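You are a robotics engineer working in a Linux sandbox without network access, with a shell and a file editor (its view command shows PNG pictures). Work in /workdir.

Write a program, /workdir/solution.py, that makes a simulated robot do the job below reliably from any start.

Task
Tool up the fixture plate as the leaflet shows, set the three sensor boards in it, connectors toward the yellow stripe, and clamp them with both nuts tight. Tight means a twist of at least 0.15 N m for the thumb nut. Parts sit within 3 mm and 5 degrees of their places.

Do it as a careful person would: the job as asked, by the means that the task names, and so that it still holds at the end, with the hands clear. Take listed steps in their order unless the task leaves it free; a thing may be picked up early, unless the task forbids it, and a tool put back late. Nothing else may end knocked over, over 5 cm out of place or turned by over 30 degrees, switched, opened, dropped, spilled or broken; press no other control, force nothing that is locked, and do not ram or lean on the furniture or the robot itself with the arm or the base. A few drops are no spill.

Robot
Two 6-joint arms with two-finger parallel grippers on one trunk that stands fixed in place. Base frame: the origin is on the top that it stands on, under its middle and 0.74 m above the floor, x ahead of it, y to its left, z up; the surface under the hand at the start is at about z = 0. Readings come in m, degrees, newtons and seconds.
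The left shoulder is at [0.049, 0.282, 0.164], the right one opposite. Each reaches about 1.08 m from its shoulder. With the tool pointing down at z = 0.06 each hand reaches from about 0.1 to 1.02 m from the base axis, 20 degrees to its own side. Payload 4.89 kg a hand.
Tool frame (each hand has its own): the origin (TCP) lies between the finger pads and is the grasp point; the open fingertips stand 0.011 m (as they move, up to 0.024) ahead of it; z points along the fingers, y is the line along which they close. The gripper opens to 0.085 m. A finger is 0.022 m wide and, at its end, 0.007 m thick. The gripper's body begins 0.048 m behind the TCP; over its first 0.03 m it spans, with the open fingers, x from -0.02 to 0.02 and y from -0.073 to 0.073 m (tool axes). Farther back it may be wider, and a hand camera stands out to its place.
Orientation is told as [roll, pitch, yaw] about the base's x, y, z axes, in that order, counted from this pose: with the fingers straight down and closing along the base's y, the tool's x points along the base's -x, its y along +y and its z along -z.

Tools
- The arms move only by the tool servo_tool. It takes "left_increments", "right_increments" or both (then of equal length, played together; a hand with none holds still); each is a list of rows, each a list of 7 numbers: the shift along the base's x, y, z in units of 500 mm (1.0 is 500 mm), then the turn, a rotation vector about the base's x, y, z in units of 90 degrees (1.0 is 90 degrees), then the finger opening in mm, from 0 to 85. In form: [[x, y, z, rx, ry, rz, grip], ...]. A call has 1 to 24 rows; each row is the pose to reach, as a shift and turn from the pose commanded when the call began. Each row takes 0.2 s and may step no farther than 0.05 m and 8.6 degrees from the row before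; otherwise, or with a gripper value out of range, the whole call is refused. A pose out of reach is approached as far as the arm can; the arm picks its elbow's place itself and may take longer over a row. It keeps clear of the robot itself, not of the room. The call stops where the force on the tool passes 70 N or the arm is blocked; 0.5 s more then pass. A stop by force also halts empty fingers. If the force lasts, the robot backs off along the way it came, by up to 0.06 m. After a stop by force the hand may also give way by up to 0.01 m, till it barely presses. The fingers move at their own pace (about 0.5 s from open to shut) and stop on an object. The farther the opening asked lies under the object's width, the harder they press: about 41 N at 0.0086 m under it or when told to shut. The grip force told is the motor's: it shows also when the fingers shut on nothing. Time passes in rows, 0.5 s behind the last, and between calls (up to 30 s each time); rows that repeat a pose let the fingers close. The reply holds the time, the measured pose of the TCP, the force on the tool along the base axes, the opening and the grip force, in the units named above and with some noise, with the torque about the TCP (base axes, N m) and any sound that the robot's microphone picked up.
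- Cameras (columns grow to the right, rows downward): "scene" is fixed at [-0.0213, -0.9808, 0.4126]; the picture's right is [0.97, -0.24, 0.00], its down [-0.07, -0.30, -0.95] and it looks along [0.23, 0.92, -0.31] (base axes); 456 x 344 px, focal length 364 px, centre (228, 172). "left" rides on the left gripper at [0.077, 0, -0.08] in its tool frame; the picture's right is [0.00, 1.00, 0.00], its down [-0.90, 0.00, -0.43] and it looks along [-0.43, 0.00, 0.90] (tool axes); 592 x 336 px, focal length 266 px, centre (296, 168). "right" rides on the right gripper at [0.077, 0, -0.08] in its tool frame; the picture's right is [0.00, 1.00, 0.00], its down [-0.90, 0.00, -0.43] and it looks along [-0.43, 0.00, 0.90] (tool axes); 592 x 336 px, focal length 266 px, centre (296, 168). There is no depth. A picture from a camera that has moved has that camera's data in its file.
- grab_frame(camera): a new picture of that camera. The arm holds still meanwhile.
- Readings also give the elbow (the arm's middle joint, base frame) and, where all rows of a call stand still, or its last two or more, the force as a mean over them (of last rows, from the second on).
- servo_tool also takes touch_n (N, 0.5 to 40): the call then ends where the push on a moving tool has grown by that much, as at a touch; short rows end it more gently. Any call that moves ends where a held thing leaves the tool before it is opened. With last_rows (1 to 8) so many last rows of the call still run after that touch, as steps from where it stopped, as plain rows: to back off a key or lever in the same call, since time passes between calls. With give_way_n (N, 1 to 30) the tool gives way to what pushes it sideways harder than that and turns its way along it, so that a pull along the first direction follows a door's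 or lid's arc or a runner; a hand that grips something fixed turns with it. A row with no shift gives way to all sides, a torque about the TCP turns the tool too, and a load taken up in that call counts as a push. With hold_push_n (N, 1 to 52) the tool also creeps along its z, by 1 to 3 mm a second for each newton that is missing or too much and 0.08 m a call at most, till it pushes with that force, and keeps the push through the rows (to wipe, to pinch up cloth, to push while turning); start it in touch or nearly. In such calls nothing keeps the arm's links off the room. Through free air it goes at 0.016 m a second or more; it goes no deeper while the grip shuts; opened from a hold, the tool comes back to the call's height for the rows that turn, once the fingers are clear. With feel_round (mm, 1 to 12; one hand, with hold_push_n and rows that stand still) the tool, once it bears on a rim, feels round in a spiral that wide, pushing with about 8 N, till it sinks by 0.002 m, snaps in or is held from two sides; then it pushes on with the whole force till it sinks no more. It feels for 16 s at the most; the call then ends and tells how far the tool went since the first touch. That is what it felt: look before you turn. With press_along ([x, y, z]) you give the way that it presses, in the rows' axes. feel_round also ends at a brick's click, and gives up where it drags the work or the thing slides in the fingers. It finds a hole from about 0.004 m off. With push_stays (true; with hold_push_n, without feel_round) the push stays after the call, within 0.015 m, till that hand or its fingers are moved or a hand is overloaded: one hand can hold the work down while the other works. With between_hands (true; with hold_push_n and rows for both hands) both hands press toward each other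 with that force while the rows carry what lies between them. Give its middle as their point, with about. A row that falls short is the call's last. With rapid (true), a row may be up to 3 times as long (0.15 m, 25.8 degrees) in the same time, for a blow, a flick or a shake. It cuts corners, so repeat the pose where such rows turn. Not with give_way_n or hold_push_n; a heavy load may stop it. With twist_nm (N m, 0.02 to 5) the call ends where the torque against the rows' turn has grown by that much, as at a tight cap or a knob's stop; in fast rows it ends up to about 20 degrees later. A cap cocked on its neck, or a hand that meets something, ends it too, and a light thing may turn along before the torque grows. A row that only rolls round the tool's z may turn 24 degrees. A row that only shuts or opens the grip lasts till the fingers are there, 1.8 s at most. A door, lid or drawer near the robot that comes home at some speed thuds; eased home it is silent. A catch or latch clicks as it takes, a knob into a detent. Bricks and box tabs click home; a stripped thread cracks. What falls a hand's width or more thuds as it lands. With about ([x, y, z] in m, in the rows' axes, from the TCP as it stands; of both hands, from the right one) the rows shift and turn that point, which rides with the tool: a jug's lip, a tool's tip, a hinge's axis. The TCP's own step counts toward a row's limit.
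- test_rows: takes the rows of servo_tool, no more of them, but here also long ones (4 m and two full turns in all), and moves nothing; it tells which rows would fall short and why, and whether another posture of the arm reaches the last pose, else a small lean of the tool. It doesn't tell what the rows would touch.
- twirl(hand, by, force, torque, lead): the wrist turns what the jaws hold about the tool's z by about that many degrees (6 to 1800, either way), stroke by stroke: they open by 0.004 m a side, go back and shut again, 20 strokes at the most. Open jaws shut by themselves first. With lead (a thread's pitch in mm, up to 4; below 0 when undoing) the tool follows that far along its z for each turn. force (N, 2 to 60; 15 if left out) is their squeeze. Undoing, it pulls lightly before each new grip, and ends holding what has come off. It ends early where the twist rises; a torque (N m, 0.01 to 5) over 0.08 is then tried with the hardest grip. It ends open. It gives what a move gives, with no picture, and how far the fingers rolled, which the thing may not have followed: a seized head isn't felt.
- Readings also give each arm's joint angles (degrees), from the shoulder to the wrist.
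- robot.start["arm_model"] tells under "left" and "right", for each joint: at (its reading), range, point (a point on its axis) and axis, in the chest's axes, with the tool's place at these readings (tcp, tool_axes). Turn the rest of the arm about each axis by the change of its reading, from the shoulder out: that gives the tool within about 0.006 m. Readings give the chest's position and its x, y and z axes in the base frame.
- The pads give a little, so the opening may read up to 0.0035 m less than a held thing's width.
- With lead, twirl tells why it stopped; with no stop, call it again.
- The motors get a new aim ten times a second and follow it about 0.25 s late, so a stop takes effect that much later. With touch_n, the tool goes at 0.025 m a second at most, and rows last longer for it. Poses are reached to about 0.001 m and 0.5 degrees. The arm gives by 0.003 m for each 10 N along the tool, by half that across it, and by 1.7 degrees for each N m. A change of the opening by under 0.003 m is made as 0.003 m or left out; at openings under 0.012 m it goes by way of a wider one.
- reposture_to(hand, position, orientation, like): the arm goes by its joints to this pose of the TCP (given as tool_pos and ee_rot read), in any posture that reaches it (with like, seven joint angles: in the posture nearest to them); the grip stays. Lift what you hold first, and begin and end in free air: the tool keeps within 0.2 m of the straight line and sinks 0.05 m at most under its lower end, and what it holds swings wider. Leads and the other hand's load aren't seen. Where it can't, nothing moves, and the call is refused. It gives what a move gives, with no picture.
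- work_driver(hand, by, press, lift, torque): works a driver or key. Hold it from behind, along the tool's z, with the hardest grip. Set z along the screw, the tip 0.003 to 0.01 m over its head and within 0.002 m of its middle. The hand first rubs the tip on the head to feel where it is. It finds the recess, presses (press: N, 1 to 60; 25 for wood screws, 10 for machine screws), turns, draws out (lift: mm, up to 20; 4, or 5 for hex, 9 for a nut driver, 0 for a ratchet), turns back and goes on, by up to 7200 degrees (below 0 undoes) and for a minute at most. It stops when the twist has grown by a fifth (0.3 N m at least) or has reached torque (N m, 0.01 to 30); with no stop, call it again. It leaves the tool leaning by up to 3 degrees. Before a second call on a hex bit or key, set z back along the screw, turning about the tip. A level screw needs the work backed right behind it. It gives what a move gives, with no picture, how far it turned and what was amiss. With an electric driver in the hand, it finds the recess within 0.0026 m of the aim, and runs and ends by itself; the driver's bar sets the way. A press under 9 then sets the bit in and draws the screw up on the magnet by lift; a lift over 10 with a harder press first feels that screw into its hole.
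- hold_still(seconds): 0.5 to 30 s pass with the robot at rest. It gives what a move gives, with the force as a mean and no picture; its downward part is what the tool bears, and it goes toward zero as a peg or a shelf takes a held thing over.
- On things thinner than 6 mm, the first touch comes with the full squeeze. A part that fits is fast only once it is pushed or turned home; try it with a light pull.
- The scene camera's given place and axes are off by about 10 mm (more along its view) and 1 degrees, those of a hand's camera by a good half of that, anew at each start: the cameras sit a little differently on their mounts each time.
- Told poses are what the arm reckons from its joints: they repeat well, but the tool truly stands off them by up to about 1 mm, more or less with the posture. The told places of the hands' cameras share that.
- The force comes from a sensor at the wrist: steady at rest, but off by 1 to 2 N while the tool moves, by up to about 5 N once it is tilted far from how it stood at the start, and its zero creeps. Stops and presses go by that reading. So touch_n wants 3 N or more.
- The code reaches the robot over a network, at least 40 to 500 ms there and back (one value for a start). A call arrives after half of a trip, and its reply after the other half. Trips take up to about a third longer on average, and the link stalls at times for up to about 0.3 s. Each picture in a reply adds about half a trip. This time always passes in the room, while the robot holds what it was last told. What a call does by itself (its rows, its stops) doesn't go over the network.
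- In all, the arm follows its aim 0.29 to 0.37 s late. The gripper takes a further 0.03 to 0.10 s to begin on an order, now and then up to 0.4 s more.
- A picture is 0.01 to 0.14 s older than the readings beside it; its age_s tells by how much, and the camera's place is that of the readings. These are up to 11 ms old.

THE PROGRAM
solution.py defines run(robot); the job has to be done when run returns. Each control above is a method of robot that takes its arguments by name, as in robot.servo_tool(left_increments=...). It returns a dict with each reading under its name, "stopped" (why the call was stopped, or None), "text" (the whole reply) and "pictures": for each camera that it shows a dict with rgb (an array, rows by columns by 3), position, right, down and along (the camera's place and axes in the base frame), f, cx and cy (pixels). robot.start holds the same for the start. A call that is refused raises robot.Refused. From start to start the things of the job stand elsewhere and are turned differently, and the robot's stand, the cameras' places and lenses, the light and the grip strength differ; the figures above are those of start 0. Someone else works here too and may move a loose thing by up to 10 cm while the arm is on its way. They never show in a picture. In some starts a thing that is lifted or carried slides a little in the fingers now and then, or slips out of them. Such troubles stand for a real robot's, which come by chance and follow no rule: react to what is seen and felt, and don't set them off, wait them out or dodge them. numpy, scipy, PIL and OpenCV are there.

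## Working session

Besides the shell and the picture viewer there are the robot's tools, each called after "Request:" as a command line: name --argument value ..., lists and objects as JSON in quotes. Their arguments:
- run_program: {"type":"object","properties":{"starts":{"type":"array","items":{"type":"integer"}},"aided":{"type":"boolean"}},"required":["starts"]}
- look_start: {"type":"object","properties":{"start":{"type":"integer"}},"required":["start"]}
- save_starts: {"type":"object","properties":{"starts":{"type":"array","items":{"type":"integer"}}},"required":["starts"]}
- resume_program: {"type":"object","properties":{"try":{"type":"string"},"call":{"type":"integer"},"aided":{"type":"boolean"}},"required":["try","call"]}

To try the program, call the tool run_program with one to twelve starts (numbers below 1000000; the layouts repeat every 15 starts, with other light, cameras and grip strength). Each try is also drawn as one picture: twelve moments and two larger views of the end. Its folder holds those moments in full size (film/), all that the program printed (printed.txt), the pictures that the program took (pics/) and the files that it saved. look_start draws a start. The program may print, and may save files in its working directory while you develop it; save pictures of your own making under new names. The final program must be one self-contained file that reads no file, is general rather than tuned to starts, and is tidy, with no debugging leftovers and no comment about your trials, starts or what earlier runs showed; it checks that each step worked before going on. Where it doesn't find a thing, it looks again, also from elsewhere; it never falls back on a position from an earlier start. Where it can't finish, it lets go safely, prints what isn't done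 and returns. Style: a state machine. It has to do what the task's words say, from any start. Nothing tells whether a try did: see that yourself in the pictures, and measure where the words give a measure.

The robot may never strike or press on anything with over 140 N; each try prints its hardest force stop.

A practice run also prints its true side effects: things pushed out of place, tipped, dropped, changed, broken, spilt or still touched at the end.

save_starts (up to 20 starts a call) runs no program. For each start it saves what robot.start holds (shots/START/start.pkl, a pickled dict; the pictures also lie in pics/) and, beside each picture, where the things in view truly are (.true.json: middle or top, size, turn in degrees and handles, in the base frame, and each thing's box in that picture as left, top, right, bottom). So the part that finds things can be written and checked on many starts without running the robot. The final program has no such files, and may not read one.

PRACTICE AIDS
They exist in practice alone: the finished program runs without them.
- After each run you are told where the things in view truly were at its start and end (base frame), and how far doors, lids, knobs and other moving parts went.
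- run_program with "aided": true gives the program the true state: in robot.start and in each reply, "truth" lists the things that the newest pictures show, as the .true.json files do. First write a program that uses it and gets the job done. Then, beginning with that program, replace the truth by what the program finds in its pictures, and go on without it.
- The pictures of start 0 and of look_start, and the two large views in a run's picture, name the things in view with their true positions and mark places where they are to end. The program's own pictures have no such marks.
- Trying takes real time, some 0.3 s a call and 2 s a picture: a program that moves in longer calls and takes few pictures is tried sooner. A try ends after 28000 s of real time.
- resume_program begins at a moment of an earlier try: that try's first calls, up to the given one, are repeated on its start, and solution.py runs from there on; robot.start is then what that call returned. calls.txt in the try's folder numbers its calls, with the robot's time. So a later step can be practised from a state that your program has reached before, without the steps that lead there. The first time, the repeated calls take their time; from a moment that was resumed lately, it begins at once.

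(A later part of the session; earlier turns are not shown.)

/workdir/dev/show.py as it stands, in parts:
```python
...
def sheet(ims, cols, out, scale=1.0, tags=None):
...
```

Request:
run_program --starts '[0]' --aided true

```text
start 0: the program ran to its end; ended at 340 s after 229 calls; force stops 1, the hardest at 70 N; side effects: none; picture: runs/008_start0/film.png
truly, at the start (base frame, m): stop block middle [0.369, 0.203, 0.011], turned 153.0 degrees; sensor board middle [0.287, 0.456, 0.006], turned -47.0 degrees; support pin middle [0.37, -0.32, 0.012], turned 98.0 degrees; stop block middle [0.54, 0.203, 0.011], turned 36.0 degrees; stop block middle [0.452, 0.247, 0.011], turned 107.0 degrees; support pin middle [0.441, -0.493, 0.012], turned 16.0 degrees; stop block middle [0.356, 0.31, 0.011], turned 25.0 degrees; stop block middle [0.46, 0.388, 0.011], turned -97.0 degrees; sensor board middle [0.479, 0.054, 0.006], turned -29.0 degrees; hold-down bar middle [0.369, -0.235, 0.008], turned 3.0 degrees; spacer sleeve middle [0.431, -0.393, 0.01], turned 115.0 degrees; spacer sleeve middle [0.45, -0.156, 0.01], turned 66.0 degrees; thumb nut middle [0.347, -0.382, 0.01], turned -109.0 degrees; thumb nut middle [0.408, -0.064, 0.01], turned 159.0 degrees; leaflet middle [0.639, -0.078, 0.133], turned -89.0 degrees; black antistatic tote middle [0.61, 0.39, 0.028], turned -90.0 degrees
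truly, at the end (base frame, m): stop block middle [0.369, 0.203, 0.011], turned 153.0 degrees; sensor board middle [0.368, 0.452, 0.006], turned -47.0 degrees; support pin middle [0.37, -0.32, 0.012], turned 98.0 degrees; stop block middle [0.54, 0.203, 0.011], turned 36.0 degrees; stop block middle [0.452, 0.247, 0.011], turned 107.0 degrees; support pin middle [0.441, -0.493, 0.012], turned 16.0 degrees; stop block middle [0.356, 0.31, 0.011], turned 25.0 degrees; stop block middle [0.46, 0.388, 0.011], turned -97.0 degrees; sensor board middle [0.479, 0.054, 0.006], turned -29.0 degrees; hold-down bar middle [0.369, -0.235, 0.008], turned 3.0 degrees; spacer sleeve middle [0.431, -0.393, 0.01], turned 115.0 degrees; spacer sleeve middle [0.45, -0.156, 0.01], turned 66.0 degrees; thumb nut middle [0.347, -0.382, 0.01], turned -109.0 degrees; thumb nut middle [0.408, -0.064, 0.01], turned 159.0 degrees; pin holder middle [0.255, -0.385, 0.008], turned -90.0 degrees; board rest middle [0.265, 0.28, 0.009], turned -90.0 degrees
STOP stopped in row 3 (right hand): the force on the tool passed its limit at 70 N (the readings are from after the stop); the commanded pose is now the measured one
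```

```bash
cd /workdir; cp runs/008_start0/log.pkl data/close0.pkl; grep -n -i -v "servo_tool$\|grab_frame$" runs/008_start0/calls.txt | head; python3 - <<'E'
import pickle, numpy as np, cv2, sys
sys.path.insert(0,'dev'); from show import sheet
log=pickle.load(open('data/close0.pkl','rb'))
print([(i,t) for i,(t,r) in enumerate(log)][38:])
for i,(t,r) in enumerate(log):
    if t=='cal' : print(i, r['arm'][r['side']+'_tool_pos'], r['arm'][r['side']+'_ee_rot'], r['arm'][r['side']+'_joint angles'])
ims=[list(r['pictures'].values())[0]['rgb'][60:210,206:386] for t,r in log[40:]]
sheet(ims,6,'dev/a.png',1.75,[t for t,r in log[40:]])
E
```

```text
[(38, 'fing0'), (39, 'fing85'), (40, 'block'), (41, 'block'), (42, 'block'), (43, 'block'), (44, 'block'), (45, 'block'), (46, 'block'), (47, 'block'), (48, 'board'), (49, 'board'), (50, 'board'), (51, 'board'), (52, 'pin'), (53, 'pin'), (54, 'sleeve'), (55, 'sleeve'), (56, 'nut'), (57, 'nut'), (58, 'bar'), (59, 'bar'), (60, 'bar'), (61, 'bar')]
0 [0.3524, -0.035, 0.2532] [0.0, 19.9, -0.1] [37.4, 12.6, 0.0, 87.8, 84.2, 78.1, 35.6]
1 [0.3504, -0.0346, 0.1536] [0.0, 19.9, -0.1] [37.5, 16.4, 0.0, 98.2, 98.5, 78.0, 35.8]
2 [0.3002, -0.0348, 0.1823] [0.1, 0.1, -0.1] [47.1, 5.4, 0.0, 109.0, 114.3, 90.0, 46.9]
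3 [0.296, -0.0307, 0.2013] [-0.2, 0.0, -44.9] [47.0, 3.6, 0.0, 108.1, 111.7, 89.8, 2.1]
4 [0.3, -0.029, 0.2011] [0.0, -0.1, -89.8] [46.6, 3.6, 0.0, 108.1, 111.8, 89.9, -43.2]
5 [0.2998, -0.0868, 0.2328] [0.3, 19.8, -89.7] [55.7, 19.4, 0.0, 81.8, 84.7, 101.2, -32.4]
6 [0.2839, -0.051, 0.1999] [0.1, 10.1, -134.8] [54.4, 7.5, 0.0, 104.2, 110.1, 100.0, -80.3]
7 [0.2784, 0.0023, 0.1857] [0.1, -14.8, -60.1] [43.7, -7.1, 0.0, 126.2, 133.4, 86.0, -15.8]
8 [0.297, -0.0884, 0.1825] [20.1, -0.1, 0.0] [56.1, 21.3, 0.0, 86.7, 91.2, 101.2, 57.7]
9 [0.2969, 0.0186, 0.1822] [-19.8, 0.0, 0.2] [33.8, -8.7, 0.0, 128.4, 131.0, 73.7, 35.6]
10 [0.3162, -0.0183, 0.1996] [0.0, 10.1, 45.0] [39.4, 2.4, 0.0, 110.0, 111.4, 79.9, 84.3]
11 [0.2999, -0.0121, 0.2] [0.2, 9.9, 90.0] [41.4, -2.4, 0.0, 116.7, 120.8, 82.5, 131.8]
12 [0.3549, 0.0195, 0.1821] [-0.1, 30.0, 45.2] [23.8, 3.6, 0.0, 113.2, 105.2, 62.1, 66.2]
20 [0.3521, -0.0349, 0.2532] [0.0, 20.0, 0.0] [31.4, 5.5, 0.0, 95.8, 84.0, 79.8, 29.8]
21 [0.3502, -0.0348, 0.1534] [-0.1, 20.0, 0.0] [31.5, 9.7, 0.0, 106.3, 98.8, 79.8, 29.9]
22 [0.3002, -0.0347, 0.1827] [0.1, 0.2, 0.0] [40.8, -3.0, 0.0, 117.6, 114.5, 89.8, 40.8]
23 [0.2956, -0.0393, 0.201] [0.1, 0.1, 45.1] [40.8, -5.0, 0.0, 116.6, 111.5, 89.9, -4.4]
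24 [0.2999, -0.0409, 0.2011] [0.2, 0.1, 89.9] [40.2, -4.8, 0.0, 116.4, 111.4, 89.9, -49.7]
25 [0.2993, 0.0169, 0.2328] [0.0, 19.8, 89.8] [51.7, 10.7, 0.0, 93.2, 88.0, 102.1, -36.5]
26 [0.2839, -0.0187, 0.1996] [0.0, 10.0, 134.9] [49.3, -1.2, 0.0, 113.6, 111.7, 99.9, -85.6]
27 [0.2785, -0.0728, 0.186] [0.1, -15.1, 60.1] [34.7, -17.6, 0.0, 133.8, 129.8, 83.5, -24.7]
28 [0.2972, -0.0891, 0.1826] [20.0, 0.0, 0.0] [23.3, -18.6, 0.0, 134.5, 124.1, 71.7, 24.6]
29 [0.2965, 0.0187, 0.1823] [-19.9, -0.1, 0.0] [52.1, 12.8, 0.0, 98.4, 95.3, 102.1, 53.8]
30 [0.3165, -0.0509, 0.1995] [-0.3, 10.1, -44.9] [32.3, -5.4, 0.0, 117.1, 109.2, 80.3, 76.9]
31 [0.2996, -0.0582, 0.1997] [0.0, 10.0, -89.8] [33.5, -11.4, 0.0, 124.3, 118.4, 81.6, 123.8]
32 [0.3549, -0.0902, 0.1819] [0.0, 30.0, -44.9] [15.5, -2.4, 0.0, 118.0, 99.8, 64.2, 56.8]
```

View /workdir/dev/a.png

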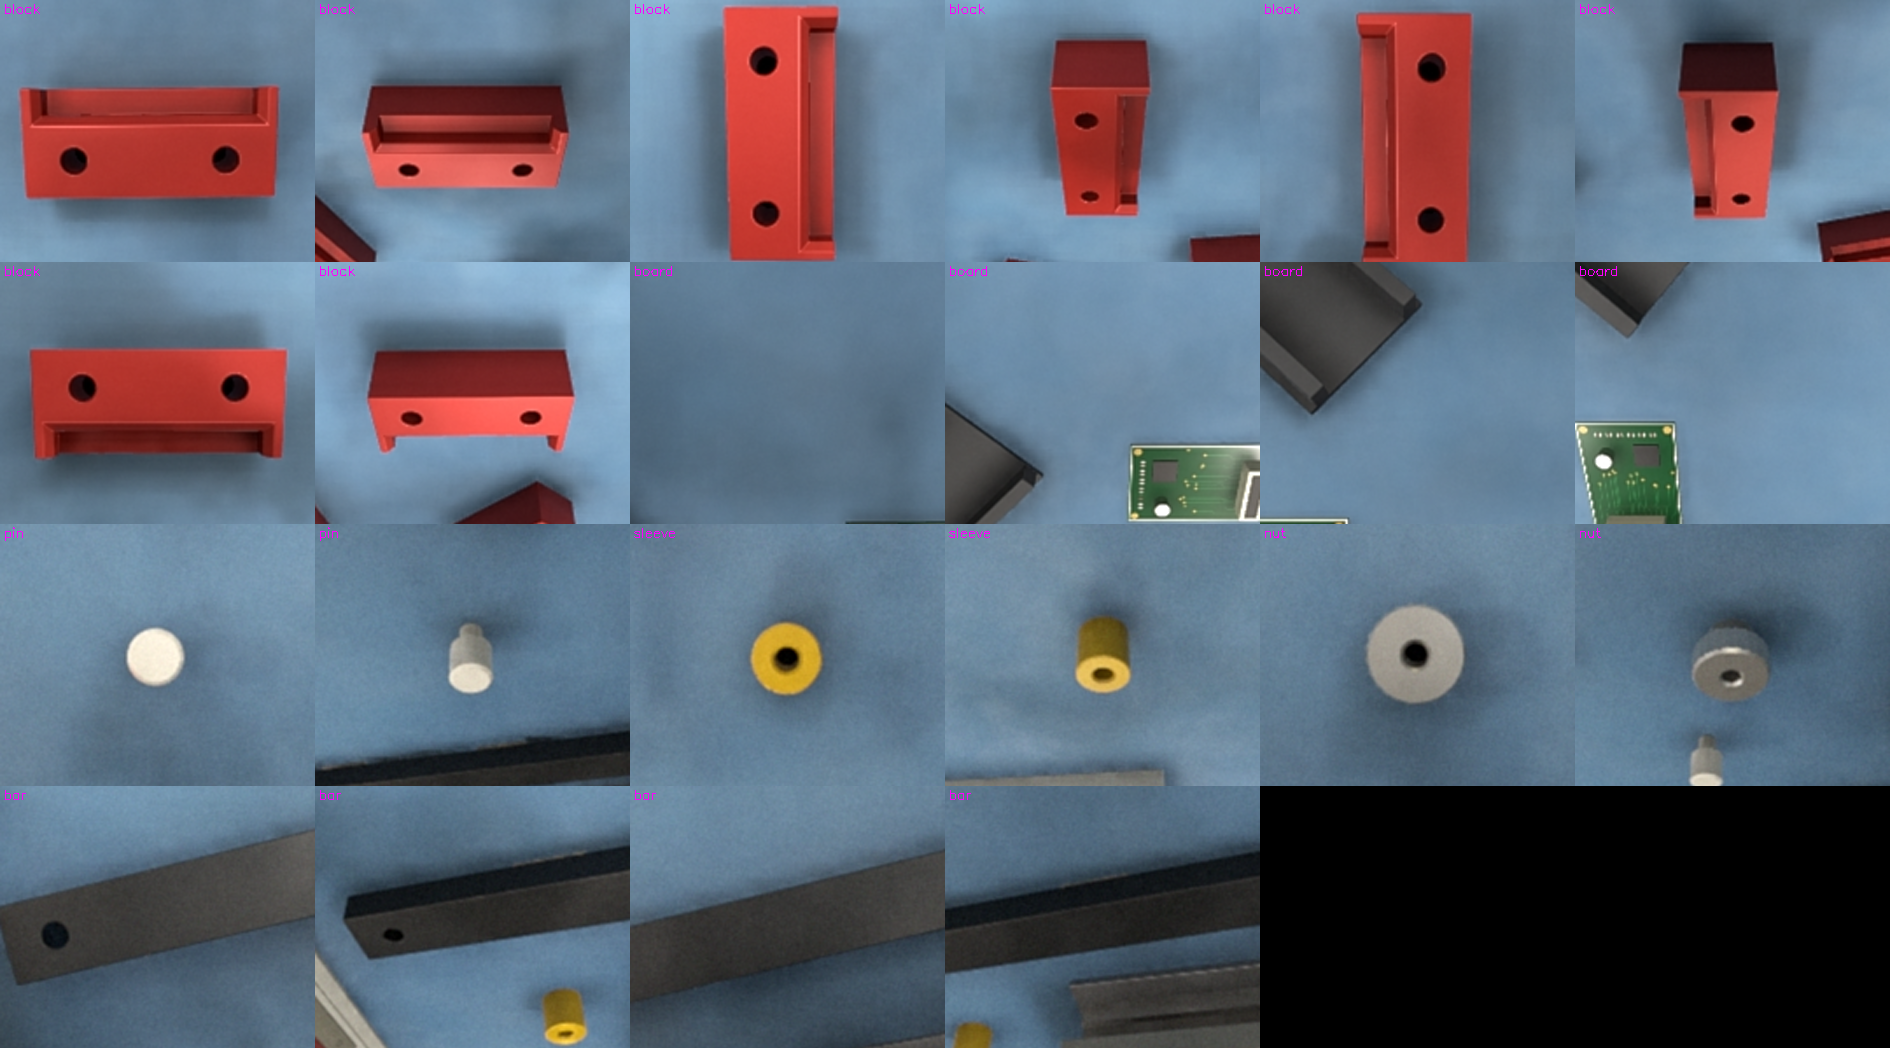

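```bash
cd /workdir; python3 - <<'E'
import pickle, numpy as np, cv2, sys
sys.path.insert(0,'dev'); from show import sheet
log=pickle.load(open('data/close0.pkl','rb'))
for i,(t,r) in enumerate(log[52:]):
    print(i+52,t, r['arm']['time_s'], r['arm'][r['side']+'_tool_pos'], r['arm'][r['side']+'_ee_rot'], r['arm'][r['side']+'_ft_force'])
for i,(t,r) in enumerate(log):
    if t[:4]=='fing': print(t,r['arm'][r['side']+'_finger_gap'],end='; ')
sel=[1,5,7,13,15,16,17,18,49]
sheet([list(log[i][1]['pictures'].values())[0]['rgb'] for i in sel],3,'dev/a.png',1.05,sel)
E
tail -50 runs/008_start0/calls.txt | tr '\n' ';'
```

```text
52 pin 279.9 [0.3776, -0.2755, 0.0439] [0.0, 14.7, 79.9] [-0.1, -1.8, -0.6]
53 pin 285.3 [0.3678, -0.3306, 0.0873] [0.1, -28.1, 80.0] [-0.2, 0.9, 1.6]
54 sleeve 293.7 [0.4757, -0.3932, 0.0419] [0.0, 14.9, 0.0] [-0.1, -1.4, 0.5]
55 sleeve 299.0 [0.4202, -0.3932, 0.0853] [-0.1, -28.0, 0.1] [0.2, 1.9, 1.7]
56 nut 307.2 [0.3552, -0.3374, 0.0425] [0.1, 14.8, 80.0] [0.1, -1.3, -0.6]
57 nut 312.5 [0.3449, -0.3928, 0.0851] [0.2, -27.9, 79.8] [0.0, 1.4, 1.3]
58 bar 319.9 [0.4867, -0.1838, 0.0423] [0.0, 15.1, 79.8] [0.1, -1.3, -0.2]
59 bar 325.2 [0.4772, -0.2385, 0.0853] [-0.1, -28.0, 80.1] [-0.4, -0.1, 1.9]
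60 bar 332.2 [0.3748, -0.1952, 0.0541] [1.1, 14.2, 80.1] [0.4, -1.6, 2.5]
61 bar 337.5 [0.3669, -0.2457, 0.0847] [-0.1, -27.7, 79.7] [-0.3, 0.4, 2.1]
fing85 0.0852; fing60 0.0604; fing50 0.0504; fing26 0.0264; fing14 0.0144; fing0 0.0; fing85 0.0852; fing85 0.0852; fing60 0.06; fing50 0.05; fing26 0.026; fing14 0.014; fing0 0.0; fing85 0.0852; 180 268.5 s servo_tool;181 270.3 s servo_tool;182 271.7 s servo_tool;183 272.0 s grab_frame;184 273.9 s servo_tool;185 276.9 s servo_tool;186 278.6 s servo_tool;187 279.9 s servo_tool;188 280.3 s grab_frame;189 282.0 s servo_tool;190 283.9 s servo_tool;191 285.3 s servo_tool;192 285.6 s grab_frame;193 287.7 s servo_tool;194 290.7 s servo_tool;195 292.3 s servo_tool;196 293.7 s servo_tool;197 294.0 s grab_frame;198 295.8 s servo_tool;199 297.6 s servo_tool;200 299.0 s servo_tool;201 299.3 s grab_frame;202 301.2 s servo_tool;203 304.2 s servo_tool;204 305.8 s servo_tool;205 307.2 s servo_tool;206 307.5 s grab_frame;207 309.3 s servo_tool;208 311.1 s servo_tool;209 312.5 s servo_tool;210 312.8 s grab_frame;211 314.7 s servo_tool;212 316.7 s servo_tool;213 318.4 s servo_tool;214 319.9 s servo_tool;215 320.1 s grab_frame;216 321.9 s servo_tool;217 323.8 s servo_tool;218 325.2 s servo_tool;219 325.5 s grab_frame;220 327.5 s servo_tool;221 329.1 s servo_tool;222 330.9 s servo_tool;223 332.2 s servo_tool;224 332.6 s grab_frame;225 334.3 s servo_tool;226 336.1 s servo_tool;227 337.5 s servo_tool;228 337.8 s grab_frame;229 339.8 s servo_tool;
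```

View /workdir/dev/a.png

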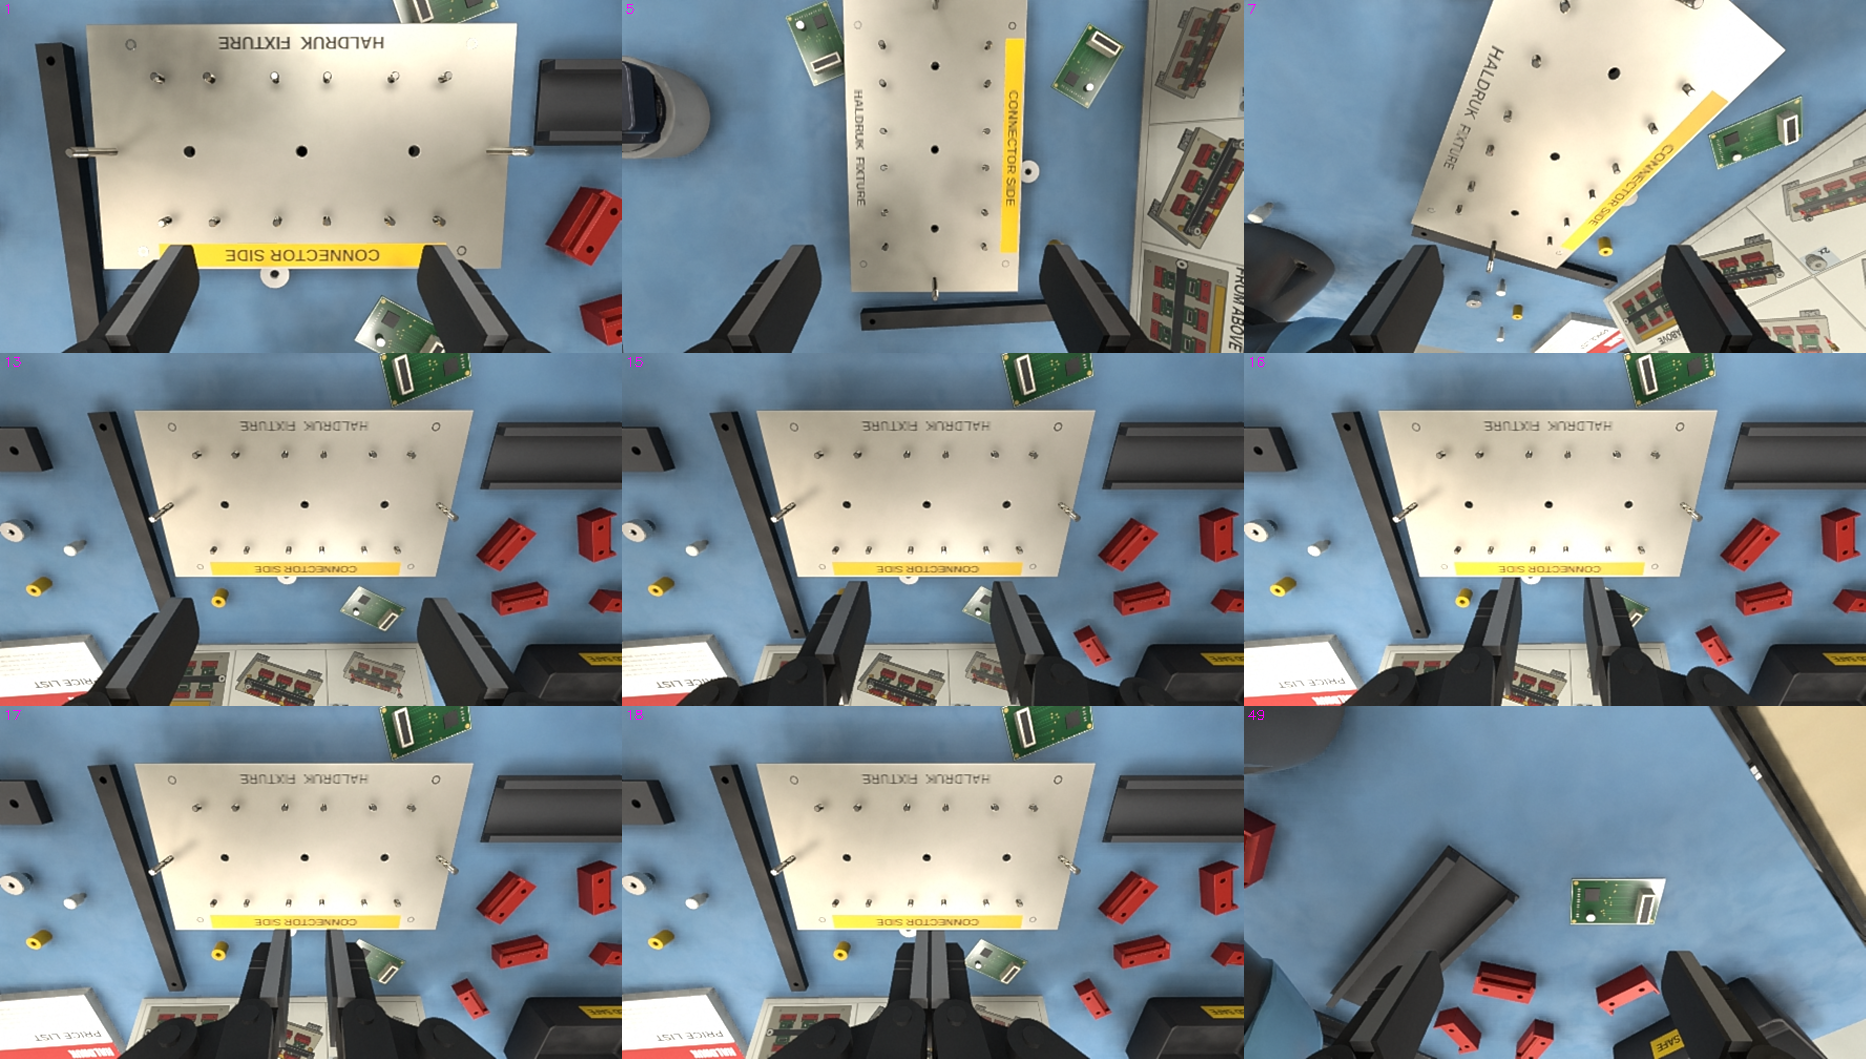

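```bash
cd /workdir; cat > dev/ba0.py <<'E'
import pickle, numpy as np, cv2, sys
from scipy.spatial.transform import Rotation as Rot
from scipy.optimize import least_squares
from scipy.ndimage import map_coordinates
sys.path.insert(0,'dev'); from show import sheet
np.set_printoptions(precision=4,suppress=True,linewidth=200)
log=pickle.load(open('data/close0.pkl','rb'))
R0=np.diag([-1.,1,-1])
def pic(r): return list(r['pictures'].values())[0]
def camR(p): return np.column_stack([p['right'],p['down'],p['along']])
if __name__=='__main__':
  for side in ('left','right'):
    M=[]
    for t,r in log:
        if r['side']!=side: continue
        p=pic(r); R=Rot.from_euler('xyz',r['arm'][side+'_ee_rot'],degrees=True).as_matrix()@R0
        M.append(np.r_[R.T@(p['position']-r['arm'][side+'_tool_pos']), Rot.from_matrix(R.T@camR(p)).as_euler('xyz',degrees=True)])
    print(side,np.mean(M,0),np.std(M,0))
  for s in range(15):
    L=pickle.load(open(f'data/survey{s}.pkl','rb'))
    for side in ('left',):
      M=[]
      for t,r in L:
        if r['side']!=side: continue
        p=pic(r); R=Rot.from_euler('xyz',r['arm'][side+'_ee_rot'],degrees=True).as_matrix()@R0
        M.append(np.r_[1000*R.T@(p['position']-r['arm'][side+'_tool_pos']), Rot.from_matrix(R.T@camR(p)).as_euler('xyz',degrees=True)])
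      print(s,side,np.mean(M,0).round(2),np.std(M,0).round(2),p['f'],p['cx'],p['cy'],p['rgb'].shape)
  p=pic(log[1][1])
  def bp(u,v,z):
    d=camR(p)@np.array([(u/1.05-p['cx'])/p['f'],(v/1.05-p['cy'])/p['f'],1]); return p['position']+d*(z-p['position'][2])/d[2]
  for uv in ((87,25),(517,24),(500,268),(103,268),(189,151),(301,151),(414,151),(160,243),(447,243),(447,266)): print(uv,bp(*uv,0.035))
E
python3 dev/ba0.py
```

```text
left [  0.0772   0.0001  -0.0804 -25.5354   0.0056  90.0874] [0.0004 0.0005 0.0002 0.0677 0.0773 0.0357]
right [  0.0761   0.0004  -0.0784 -25.5454  -0.055   90.0634] [0.0006 0.0009 0.0003 0.0621 0.0855 0.0381]
0 left [ 77.3    0.36 -80.27 -25.55   0.02  90.07] [0.24 0.34 0.2  0.08 0.09 0.07] 265.5 296.0 168.0 (336, 592, 3)
1 left [ 77.08   0.63 -80.47 -25.46   0.09  90.03] [0.28 0.04 0.11 0.03 0.04 0.  ] 265.5 296.0 168.0 (336, 592, 3)
2 left [ 76.76   0.24 -80.49 -25.49  -0.03  89.92] [0.28 0.18 0.22 0.04 0.13 0.01] 265.5 296.0 168.0 (336, 592, 3)
3 left [ 76.34   0.17 -80.8  -25.44   0.06  90.  ] [0.1  0.13 0.16 0.07 0.09 0.03] 265.5 296.0 168.0 (336, 592, 3)
4 left [ 76.16   0.55 -79.58 -25.48   0.14  89.9 ] [0.14 0.06 0.17 0.04 0.09 0.01] 265.5 296.0 168.0 (336, 592, 3)
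5 left [ 77.41   0.34 -80.35 -25.45   0.04  89.97] [0.28 0.45 0.16 0.06 0.16 0.03] 265.5 296.0 168.0 (336, 592, 3)
6 left [ 77.61   0.23 -80.3  -25.54   0.09  90.11] [0.18 0.23 0.1  0.03 0.08 0.02] 265.5 296.0 168.0 (336, 592, 3)
7 left [ 77.16   0.15 -80.3  -25.48  -0.02  89.99] [0.29 0.49 0.17 0.06 0.15 0.03] 265.5 296.0 168.0 (336, 592, 3)
8 left [ 76.9   -0.35 -80.5  -25.43   0.03  90.1 ] [0.14 0.31 0.18 0.01 0.07 0.02] 265.5 296.0 168.0 (336, 592, 3)
9 left [ 76.55   0.2  -80.72 -25.46  -0.06  89.98] [0.21 0.14 0.12 0.06 0.12 0.03] 265.5 296.0 168.0 (336, 592, 3)
10 left [ 77.15  -0.38 -80.17 -25.36  -0.04  90.07] [0.22 0.3  0.32 0.05 0.13 0.02] 265.5 296.0 168.0 (336, 592, 3)
11 left [ 76.63   0.13 -80.48 -25.47   0.08  90.05] [0.13 0.16 0.13 0.04 0.06 0.03] 265.5 296.0 168.0 (336, 592, 3)
12 left [ 77.21   0.43 -80.3  -25.38  -0.03  90.14] [0.13 0.27 0.13 0.06 0.09 0.06] 265.5 296.0 168.0 (336, 592, 3)
13 left [ 75.96   0.02 -77.09 -25.45  -0.    89.98] [0.11 0.11 0.13 0.03 0.06 0.02] 265.5 296.0 168.0 (336, 592, 3)
14 left [ 76.87   0.64 -80.4  -25.47   0.04  90.04] [0.15 0.43 0.19 0.02 0.12 0.01] 265.5 296.0 168.0 (336, 592, 3)
(87, 25) [ 0.2113 -0.203   0.035 ]
(517, 24) [0.2113 0.1213 0.035 ]
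(500, 268) [0.4024 0.1208 0.035 ]
(103, 268) [ 0.4017 -0.2053  0.035 ]
(189, 151) [ 0.3061 -0.1303  0.035 ]
(301, 151) [ 0.3063 -0.0421  0.035 ]
(414, 151) [0.3065 0.0469 0.035 ]
(160, 243) [ 0.3806 -0.1573  0.035 ]
(447, 243) [0.3812 0.0763 0.035 ]
(447, 266) [0.4006 0.0772 0.035 ]
```

```bash
cd /workdir; python3 - <<'E'
import sys; sys.path.insert(0,'dev')
from ba0 import *
for i,(t,r) in enumerate(log):
    side=r['side']
    if side!='right': continue
    p=pic(r); R=Rot.from_euler('xyz',r['arm'][side+'_ee_rot'],degrees=True).as_matrix()@R0
    print(i,t,r['arm'][side+'_ee_rot'],np.round(1000*R.T@(p['position']-r['arm'][side+'_tool_pos']),1), Rot.from_matrix(R.T@camR(p)).as_euler('xyz',degrees=True).round(2),p['age_s'])
E
```

```text
20 cal [0.0, 20.0, 0.0] [ 75.4   1.3 -78.9] [-25.62  -0.05  90.05] 0.084
21 cal [-0.1, 20.0, 0.0] [ 75.7   1.4 -78.5] [-25.62   0.06  90.07] 0.095
22 cal [0.1, 0.2, 0.0] [ 76.1   1.2 -78.3] [-25.62  -0.05  90.03] 0.072
23 cal [0.1, 0.1, 45.1] [ 75.6   0.3 -78.5] [-25.59  -0.06  90.05] 0.075
24 cal [0.2, 0.1, 89.9] [ 75.6  -0.7 -78. ] [-25.5   -0.11  90.08] 0.065
25 cal [0.0, 19.8, 89.8] [ 75.3  -0.7 -79. ] [-25.44  -0.13  90.08] 0.095
26 cal [0.0, 10.0, 134.9] [ 76.5  -1.5 -78.6] [-25.43  -0.1   90.11] 0.065
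27 cal [0.1, -15.1, 60.1] [ 75.9   0.1 -77.9] [-25.49  -0.17  90.05] 0.083
28 cal [20.0, 0.0, 0.0] [ 76.3   0.7 -77.9] [-25.64  -0.    89.98] 0.088
29 cal [-19.9, -0.1, 0.0] [ 76.2   1.6 -78.6] [-25.57   0.03  90.1 ] 0.087
30 cal [-0.3, 10.1, -44.9] [ 76.8   1.  -78.4] [-25.63   0.14  90.07] 0.078
31 cal [0.0, 10.0, -89.8] [ 77.9   0.9 -78.4] [-25.44   0.15  90.07] 0.091
32 cal [0.0, 30.0, -44.9] [ 76.4   1.5 -78.5] [-25.61   0.15  90.07] 0.082
33 fing85 [0.0, -0.1, 0.0] [ 76.1   1.1 -78.2] [-25.57  -0.06  90.07] 0.063
34 fing60 [0.0, -0.1, 0.0] [ 76.1   1.1 -78.3] [-25.57  -0.06  90.07] 0.086
35 fing50 [0.0, -0.1, 0.0] [ 76.1   1.1 -78.2] [-25.57  -0.06  90.06] 0.076
36 fing26 [0.0, -0.1, 0.0] [ 76.1   1.1 -78.3] [-25.57  -0.06  90.07] 0.09
37 fing14 [0.0, -0.1, 0.0] [ 76.1   1.1 -78.2] [-25.57  -0.06  90.07] 0.08
38 fing0 [0.0, -0.1, 0.0] [ 76.1   1.1 -78.3] [-25.57  -0.06  90.07] 0.08
39 fing85 [0.0, -0.1, 0.0] [ 76.1   1.1 -78.3] [-25.56  -0.06  90.06] 0.063
52 pin [0.0, 14.7, 79.9] [ 75.1  -1.  -78.9] [-25.49  -0.12  90.08] 0.075
53 pin [0.1, -28.1, 80.0] [ 76.4  -0.6 -78.2] [-25.47  -0.16  90.05] 0.081
54 sleeve [0.0, 14.9, 0.0] [ 76.    1.1 -78.5] [-25.64  -0.    90.04] 0.082
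55 sleeve [-0.1, -28.0, 0.1] [ 77.    1.2 -78.3] [-25.54  -0.07  90.07] 0.078
56 nut [0.1, 14.8, 80.0] [ 75.2  -0.2 -78.8] [-25.49  -0.1   90.15] 0.079
57 nut [0.2, -27.9, 79.8] [ 76.5  -0.6 -78. ] [-25.5   -0.16  89.99] 0.065
58 bar [0.0, 15.1, 79.8] [ 75.4  -0.6 -78.9] [-25.53  -0.15  90.14] 0.094
59 bar [-0.1, -28.0, 80.1] [ 76.5  -0.6 -78. ] [-25.47  -0.13  90.03] 0.067
60 bar [1.1, 14.2, 80.1] [ 75.2  -0.5 -78.7] [-25.49  -0.06  90.11] 0.065
61 bar [-0.1, -27.7, 79.7] [ 76.4  -0.7 -77.9] [-25.55  -0.12  89.98] 0.074
```

```bash
cd /workdir; cat > dev/ba1.py <<'E'
import sys; sys.path.insert(0,'dev')
from ba0 import *
def toolpose(r):
    side=r['side']; return np.array(r['arm'][side+'_tool_pos']), Rot.from_euler('xyz',r['arm'][side+'_ee_rot'],degrees=True).as_matrix()@R0
MOUNT=Rot.from_euler('xyz',[-25.5,0,90],degrees=True).as_matrix()
def told(r,src):
    p=pic(r)
    if src=='cam': return np.array(p['position']), Rot.from_matrix(camR(p)).as_matrix()
    t,R=toolpose(r); return t+R@np.array([0.077,0,-0.08]), R@MOUNT
def proj(P,pose,c):
    t,R=pose; R2=R@Rot.from_rotvec(c[3:6]).as_matrix(); t2=t+R@c[:3]
    Q=(P-t2)@R2; x=Q[:,:2]/Q[:,2:]; r2=(x**2).sum(1,keepdims=True)
    return x*(1+c[7]*r2)*265.5*(1+c[6])+[296+c[8],168+c[9]]
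# g: cx,cy,z,yaw, hx,hy, pitch, sx0,sx1,sy, rhole
def model(g):
    hx,hy,pitch,sx0,sx1,sy,rh,ox,oy=g[4:13]; P=[];N=[];K=[]
    def line(a,b,n,k,m):
        for s in np.linspace(0.04,0.96,m): P.append(np.array(a)*(1-s)+np.array(b)*s);N.append(n);K.append(k)
    line([-hx+ox,-hy+oy],[-hx+ox,hy+oy],[-1,0],0,30);line([hx+ox,-hy+oy],[hx+ox,hy+oy],[1,0],0,30);line([-hx+ox,-hy+oy],[hx+ox,-hy+oy],[0,-1],0,20);line([-hx+ox,hy+oy],[hx+ox,hy+oy],[0,1],0,20)
    line([sx0,-sy],[sx0,sy],[-1,0],1,30);line([sx0+.003,-sy],[sx1-.003,-sy],[0,-1],1,5);line([sx0+.003,sy],[sx1-.003,sy],[0,1],1,5)
    for y in (-pitch,0,pitch):
        for a in np.arange(12)*np.pi/6: P.append([rh*np.cos(a),y+rh*np.sin(a)]);N.append([np.cos(a),np.sin(a)]);K.append(2)
    c,s=np.cos(g[3]),np.sin(g[3]); A=np.array([[c,s,0],[-s,c,0]])
    return np.array(P)@A+g[:3],np.array(N,float)@A,np.array(K)
def measure(r,pose,c,g,w):
    P,N,K=model(g); uv=proj(P,pose,c); T=np.cross([0,0,1],N); t=proj(P+T*1e-4,pose,c)-uv; n=np.c_[t[:,1],-t[:,0]]; n/=np.linalg.norm(n,axis=1)[:,None]
    n*=np.sign(((proj(P+N*1e-4,pose,c)-uv)*n).sum(1))[:,None]
    im=pic(r)['rgb'].astype('f4'); s=np.arange(-w,w+.01,0.25)
    q=uv[:,None]+n[:,None]*s[None,:,None]
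    prof=cv2.remap(cv2.GaussianBlur(im,(0,0),0.6),q[...,0].astype('f4'),q[...,1].astype('f4'),cv2.INTER_CUBIC)
    ch=np.where(K[:,None]==0,-prof[...,0],np.where(K[:,None]==1,prof[...,2],prof.mean(2)))
    gr=np.gradient(cv2.GaussianBlur(ch,(9,1),1.5),axis=1); k=gr[:,1:-1].argmax(1)+1; i=np.arange(len(k))
    a,b,d=gr[i,k-1],gr[i,k],gr[i,k+1]; off=s[k]+0.25*np.clip(0.5*(a-d)/(a-2*b+d-1e-9),-1,1)
    ok=(b>2)&(k>1)&(k<len(s)-2)&(uv[:,0]>5)&(uv[:,0]<586)&(uv[:,1]>5)&(uv[:,1]<330)&~((uv[:,1]>222)&(abs(uv[:,0]-296)>90))
    return ok,uv+n*off[:,None],n,K
if __name__=='__main__':
 for side in('left','right'):
  for src in ('cam','tool'):
   for full in (0,1):
    views=[r for t,r in log if t=='cal' and r['side']==side]
    x=np.r_[np.zeros(10),0.306,-0.04,0.04,0,0.093,0.16,0.086,0.074,0.092,0.115,0.004,0,0]
    free=np.ones(len(x),bool); free[10+8]=0
    if not full: free[6:8]=0
    free[8:10]=0
    for w in (12,8,5,3,2,2):
        M=[measure(r,told(r,src),x[:10],x[10:],w) for r in views]
        def res(y,split=False):
            z=x.copy(); z[free]=y; P,N,K=model(z[10:])
            o=[((proj(P,told(r,src),z[:10])-m[1])*m[2]).sum(1)[m[0]] for r,m in zip(views,M)]
            return o if split else np.concatenate(o)
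        sol=least_squares(res,x[free],loss='cauchy',f_scale=w/6,x_scale=0.001,max_nfev=15); x[free]=sol.x
    print(side,src,'cam',x[:3]*1000,np.degrees(x[3:6]),x[6:10],'\n   plate',x[10:]*1000,'\n   mad',[round(float(np.median(abs(o))),2) for o in res(x[free],True)])
    pickle.dump(x,open(f'data/cal0_{side}_{src}_{full}.pkl','wb'))
E
python3 dev/ba1.py
```

```text
left cam cam [ 1.5038 -2.113   7.775 ] [0.1163 0.034  0.105 ] [0. 0. 0. 0.] 
   plate [304.1789 -39.7624  42.8368  -2.3655  88.9256 150.9368  82.0024  69.3618  92.     107.8373   3.9633   0.0188   0.1006] 
   mad [0.13, 0.32, 0.15, 0.16, 0.15, 0.19, 0.14, 0.12, 0.19, 0.16, 0.18, 0.19, 0.23]
left cam cam [ 1.3919 -2.5767  8.5282] [0.0701 0.0605 0.0475] [ 0.0067 -0.0023  0.      0.    ] 
   plate [304.1638 -39.7365  42.4918  -1.3529  88.2439 149.8388  81.3513  68.8188  92.     106.9818   3.9279   0.0054   0.1433] 
   mad [0.11, 0.25, 0.17, 0.16, 0.16, 0.17, 0.16, 0.11, 0.2, 0.15, 0.16, 0.15, 0.2]
left tool cam [ 1.3423 -2.2535  6.8364] [ 0.1003  0.0843 -0.188 ] [0. 0. 0. 0.] 
   plate [304.2979 -40.0356  42.1353   4.0557  89.2821 151.6027  82.3615  69.5784  92.     108.1968   3.9723  -0.0679   0.086 ] 
   mad [0.13, 0.47, 0.12, 0.14, 0.12, 0.22, 0.17, 0.2, 0.31, 0.14, 0.17, 0.24, 0.39]
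left tool cam [ 1.2257 -3.2693  8.4807] [-0.0103  0.1123 -0.2956] [ 0.0102 -0.0033  0.      0.    ] 
   plate [304.2591 -39.9877  41.4412   6.3072  88.1275 149.7261  81.2615  68.6653  92.     106.7657   3.9143  -0.0879   0.0981] 
   mad [0.14, 0.29, 0.14, 0.14, 0.16, 0.21, 0.16, 0.21, 0.23, 0.14, 0.17, 0.22, 0.36]
right cam cam [1.3731 1.8752 0.5233] [ 0.0984 -0.3735  0.3913] [0. 0. 0. 0.] 
   plate [306.4742 -38.9534  40.2904  -2.7792  89.2441 151.3525  82.1781  69.77    92.     107.898    3.7437   0.0355   0.103 ] 
   mad [0.17, 0.23, 0.19, 0.16, 0.21, 0.16, 0.13, 0.2, 0.19, 0.2, 0.15, 0.14, 0.16]
right cam cam [1.3769 1.7556 0.8229] [ 0.0811 -0.376   0.4016] [ 0.0006 -0.0014  0.      0.    ] 
   plate [306.4703 -38.9404  40.2545  -2.9606  89.1255 151.1903  82.063   69.6705  92.     107.7691   3.7379   0.0323   0.0849] 
   mad [0.17, 0.23, 0.19, 0.15, 0.19, 0.16, 0.13, 0.19, 0.18, 0.2, 0.14, 0.14, 0.16]
right tool cam [1.608 1.253 0.692] [-0.0164 -0.3828  0.1852] [0. 0. 0. 0.] 
   plate [305.0475 -40.0747  41.9825   1.8368  89.1107 151.2519  82.1205  69.6564  92.     107.6123   3.7379   0.0019   0.1   ] 
   mad [0.17, 0.14, 0.15, 0.21, 0.22, 0.13, 0.14, 0.24, 0.13, 0.21, 0.21, 0.16, 0.17]
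right tool cam [1.6208 1.146  1.1359] [-0.0319 -0.3874  0.1996] [ 0.0006 -0.0027  0.      0.    ] 
   plate [305.0452 -40.0571  41.9506   1.5475  88.9674 151.0799  81.9619  69.5295  92.     107.471    3.7348  -0.0078   0.0705] 
   mad [0.16, 0.14, 0.15, 0.21, 0.23, 0.13, 0.17, 0.23, 0.14, 0.23, 0.22, 0.16, 0.16]
```

```bash
cd /workdir
cat > dev/geo.py <<'E'
import sys; sys.path.insert(0,'dev')
from ba1 import *
CAL={s:pickle.load(open(f'data/cal0_{s}_tool_0.pkl','rb')) for s in('left','right')}
def plane(i,o,a,b,ra,rb,res,L=None,grid=0.005):
    r=(L or log)[i][1]; A=np.arange(ra[0],ra[1],res);B=np.arange(rb[0],rb[1],res)
    P=np.array(o)+A[None,:,None]*np.array(a)+B[:,None,None]*np.array(b)
    uv=proj(P.reshape(-1,3),told(r,'tool'),CAL[r['side']][:10]).reshape(len(B),len(A),2).astype('f4')
    im=cv2.remap(pic(r)['rgb'],uv[...,0],uv[...,1],cv2.INTER_CUBIC)
    for x in np.arange(-0.3,0.3,grid):
        for y in np.arange(-0.3,0.3,grid):
            u,v=int(round((x-ra[0])/res)),int(round((y-rb[0])/res))
            if 0<=u<len(A) and 0<=v<len(B):
                big=abs(round(x/grid))%2==0 and abs(round(y/grid))%2==0
                cv2.circle(im,(u,v),(3 if abs(x)+abs(y)<1e-6 else 1) if big else 0,(0,255,255) if big else (255,0,255),-1)
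    return im
if __name__=='__main__':
    g=CAL['left'][10:13]
    ims=[plane(1,g,[0,1,0],[1,0,0],(-0.16,0.16),(-0.095,0.095),0.00035), plane(2,g,[0,1,0],[1,0,0],(-0.16,0.16),(-0.095,0.095),0.00035)]
    c,s=np.cos(np.radians(107)),np.sin(np.radians(107)); ex=np.array([c,s,0]);ey=np.array([-s,c,0]);ez=np.array([0,0,1.]);o=np.array([0.452,0.247,0])
    b=[plane(40,o+ez*0.021,ex,ey,(-0.036,0.036),(-0.02,0.02),0.00016),plane(46,o+ez*0.021,ex,ey,(-0.036,0.036),(-0.02,0.02),0.00016),plane(41,o+ey*0.013,ex,-ez,(-0.036,0.036),(-0.035,0.005),0.00016),plane(46,o+ez*0.014,ex,ey,(-0.036,0.036),(-0.02,0.02),0.00016)]
    sheet(b,4,'dev/b.png'); sheet(ims,2,'dev/a.png')
    a=cv2.imread('dev/a.png');b=cv2.imread('dev/b.png');w=max(a.shape[1],b.shape[1]); cv2.imwrite('dev/a.png',np.vstack([np.pad(x,((0,0),(0,w-x.shape[1]),(0,0))) for x in(a,b)]))
E
python3 dev/geo.py
```

```text
(no output)
```

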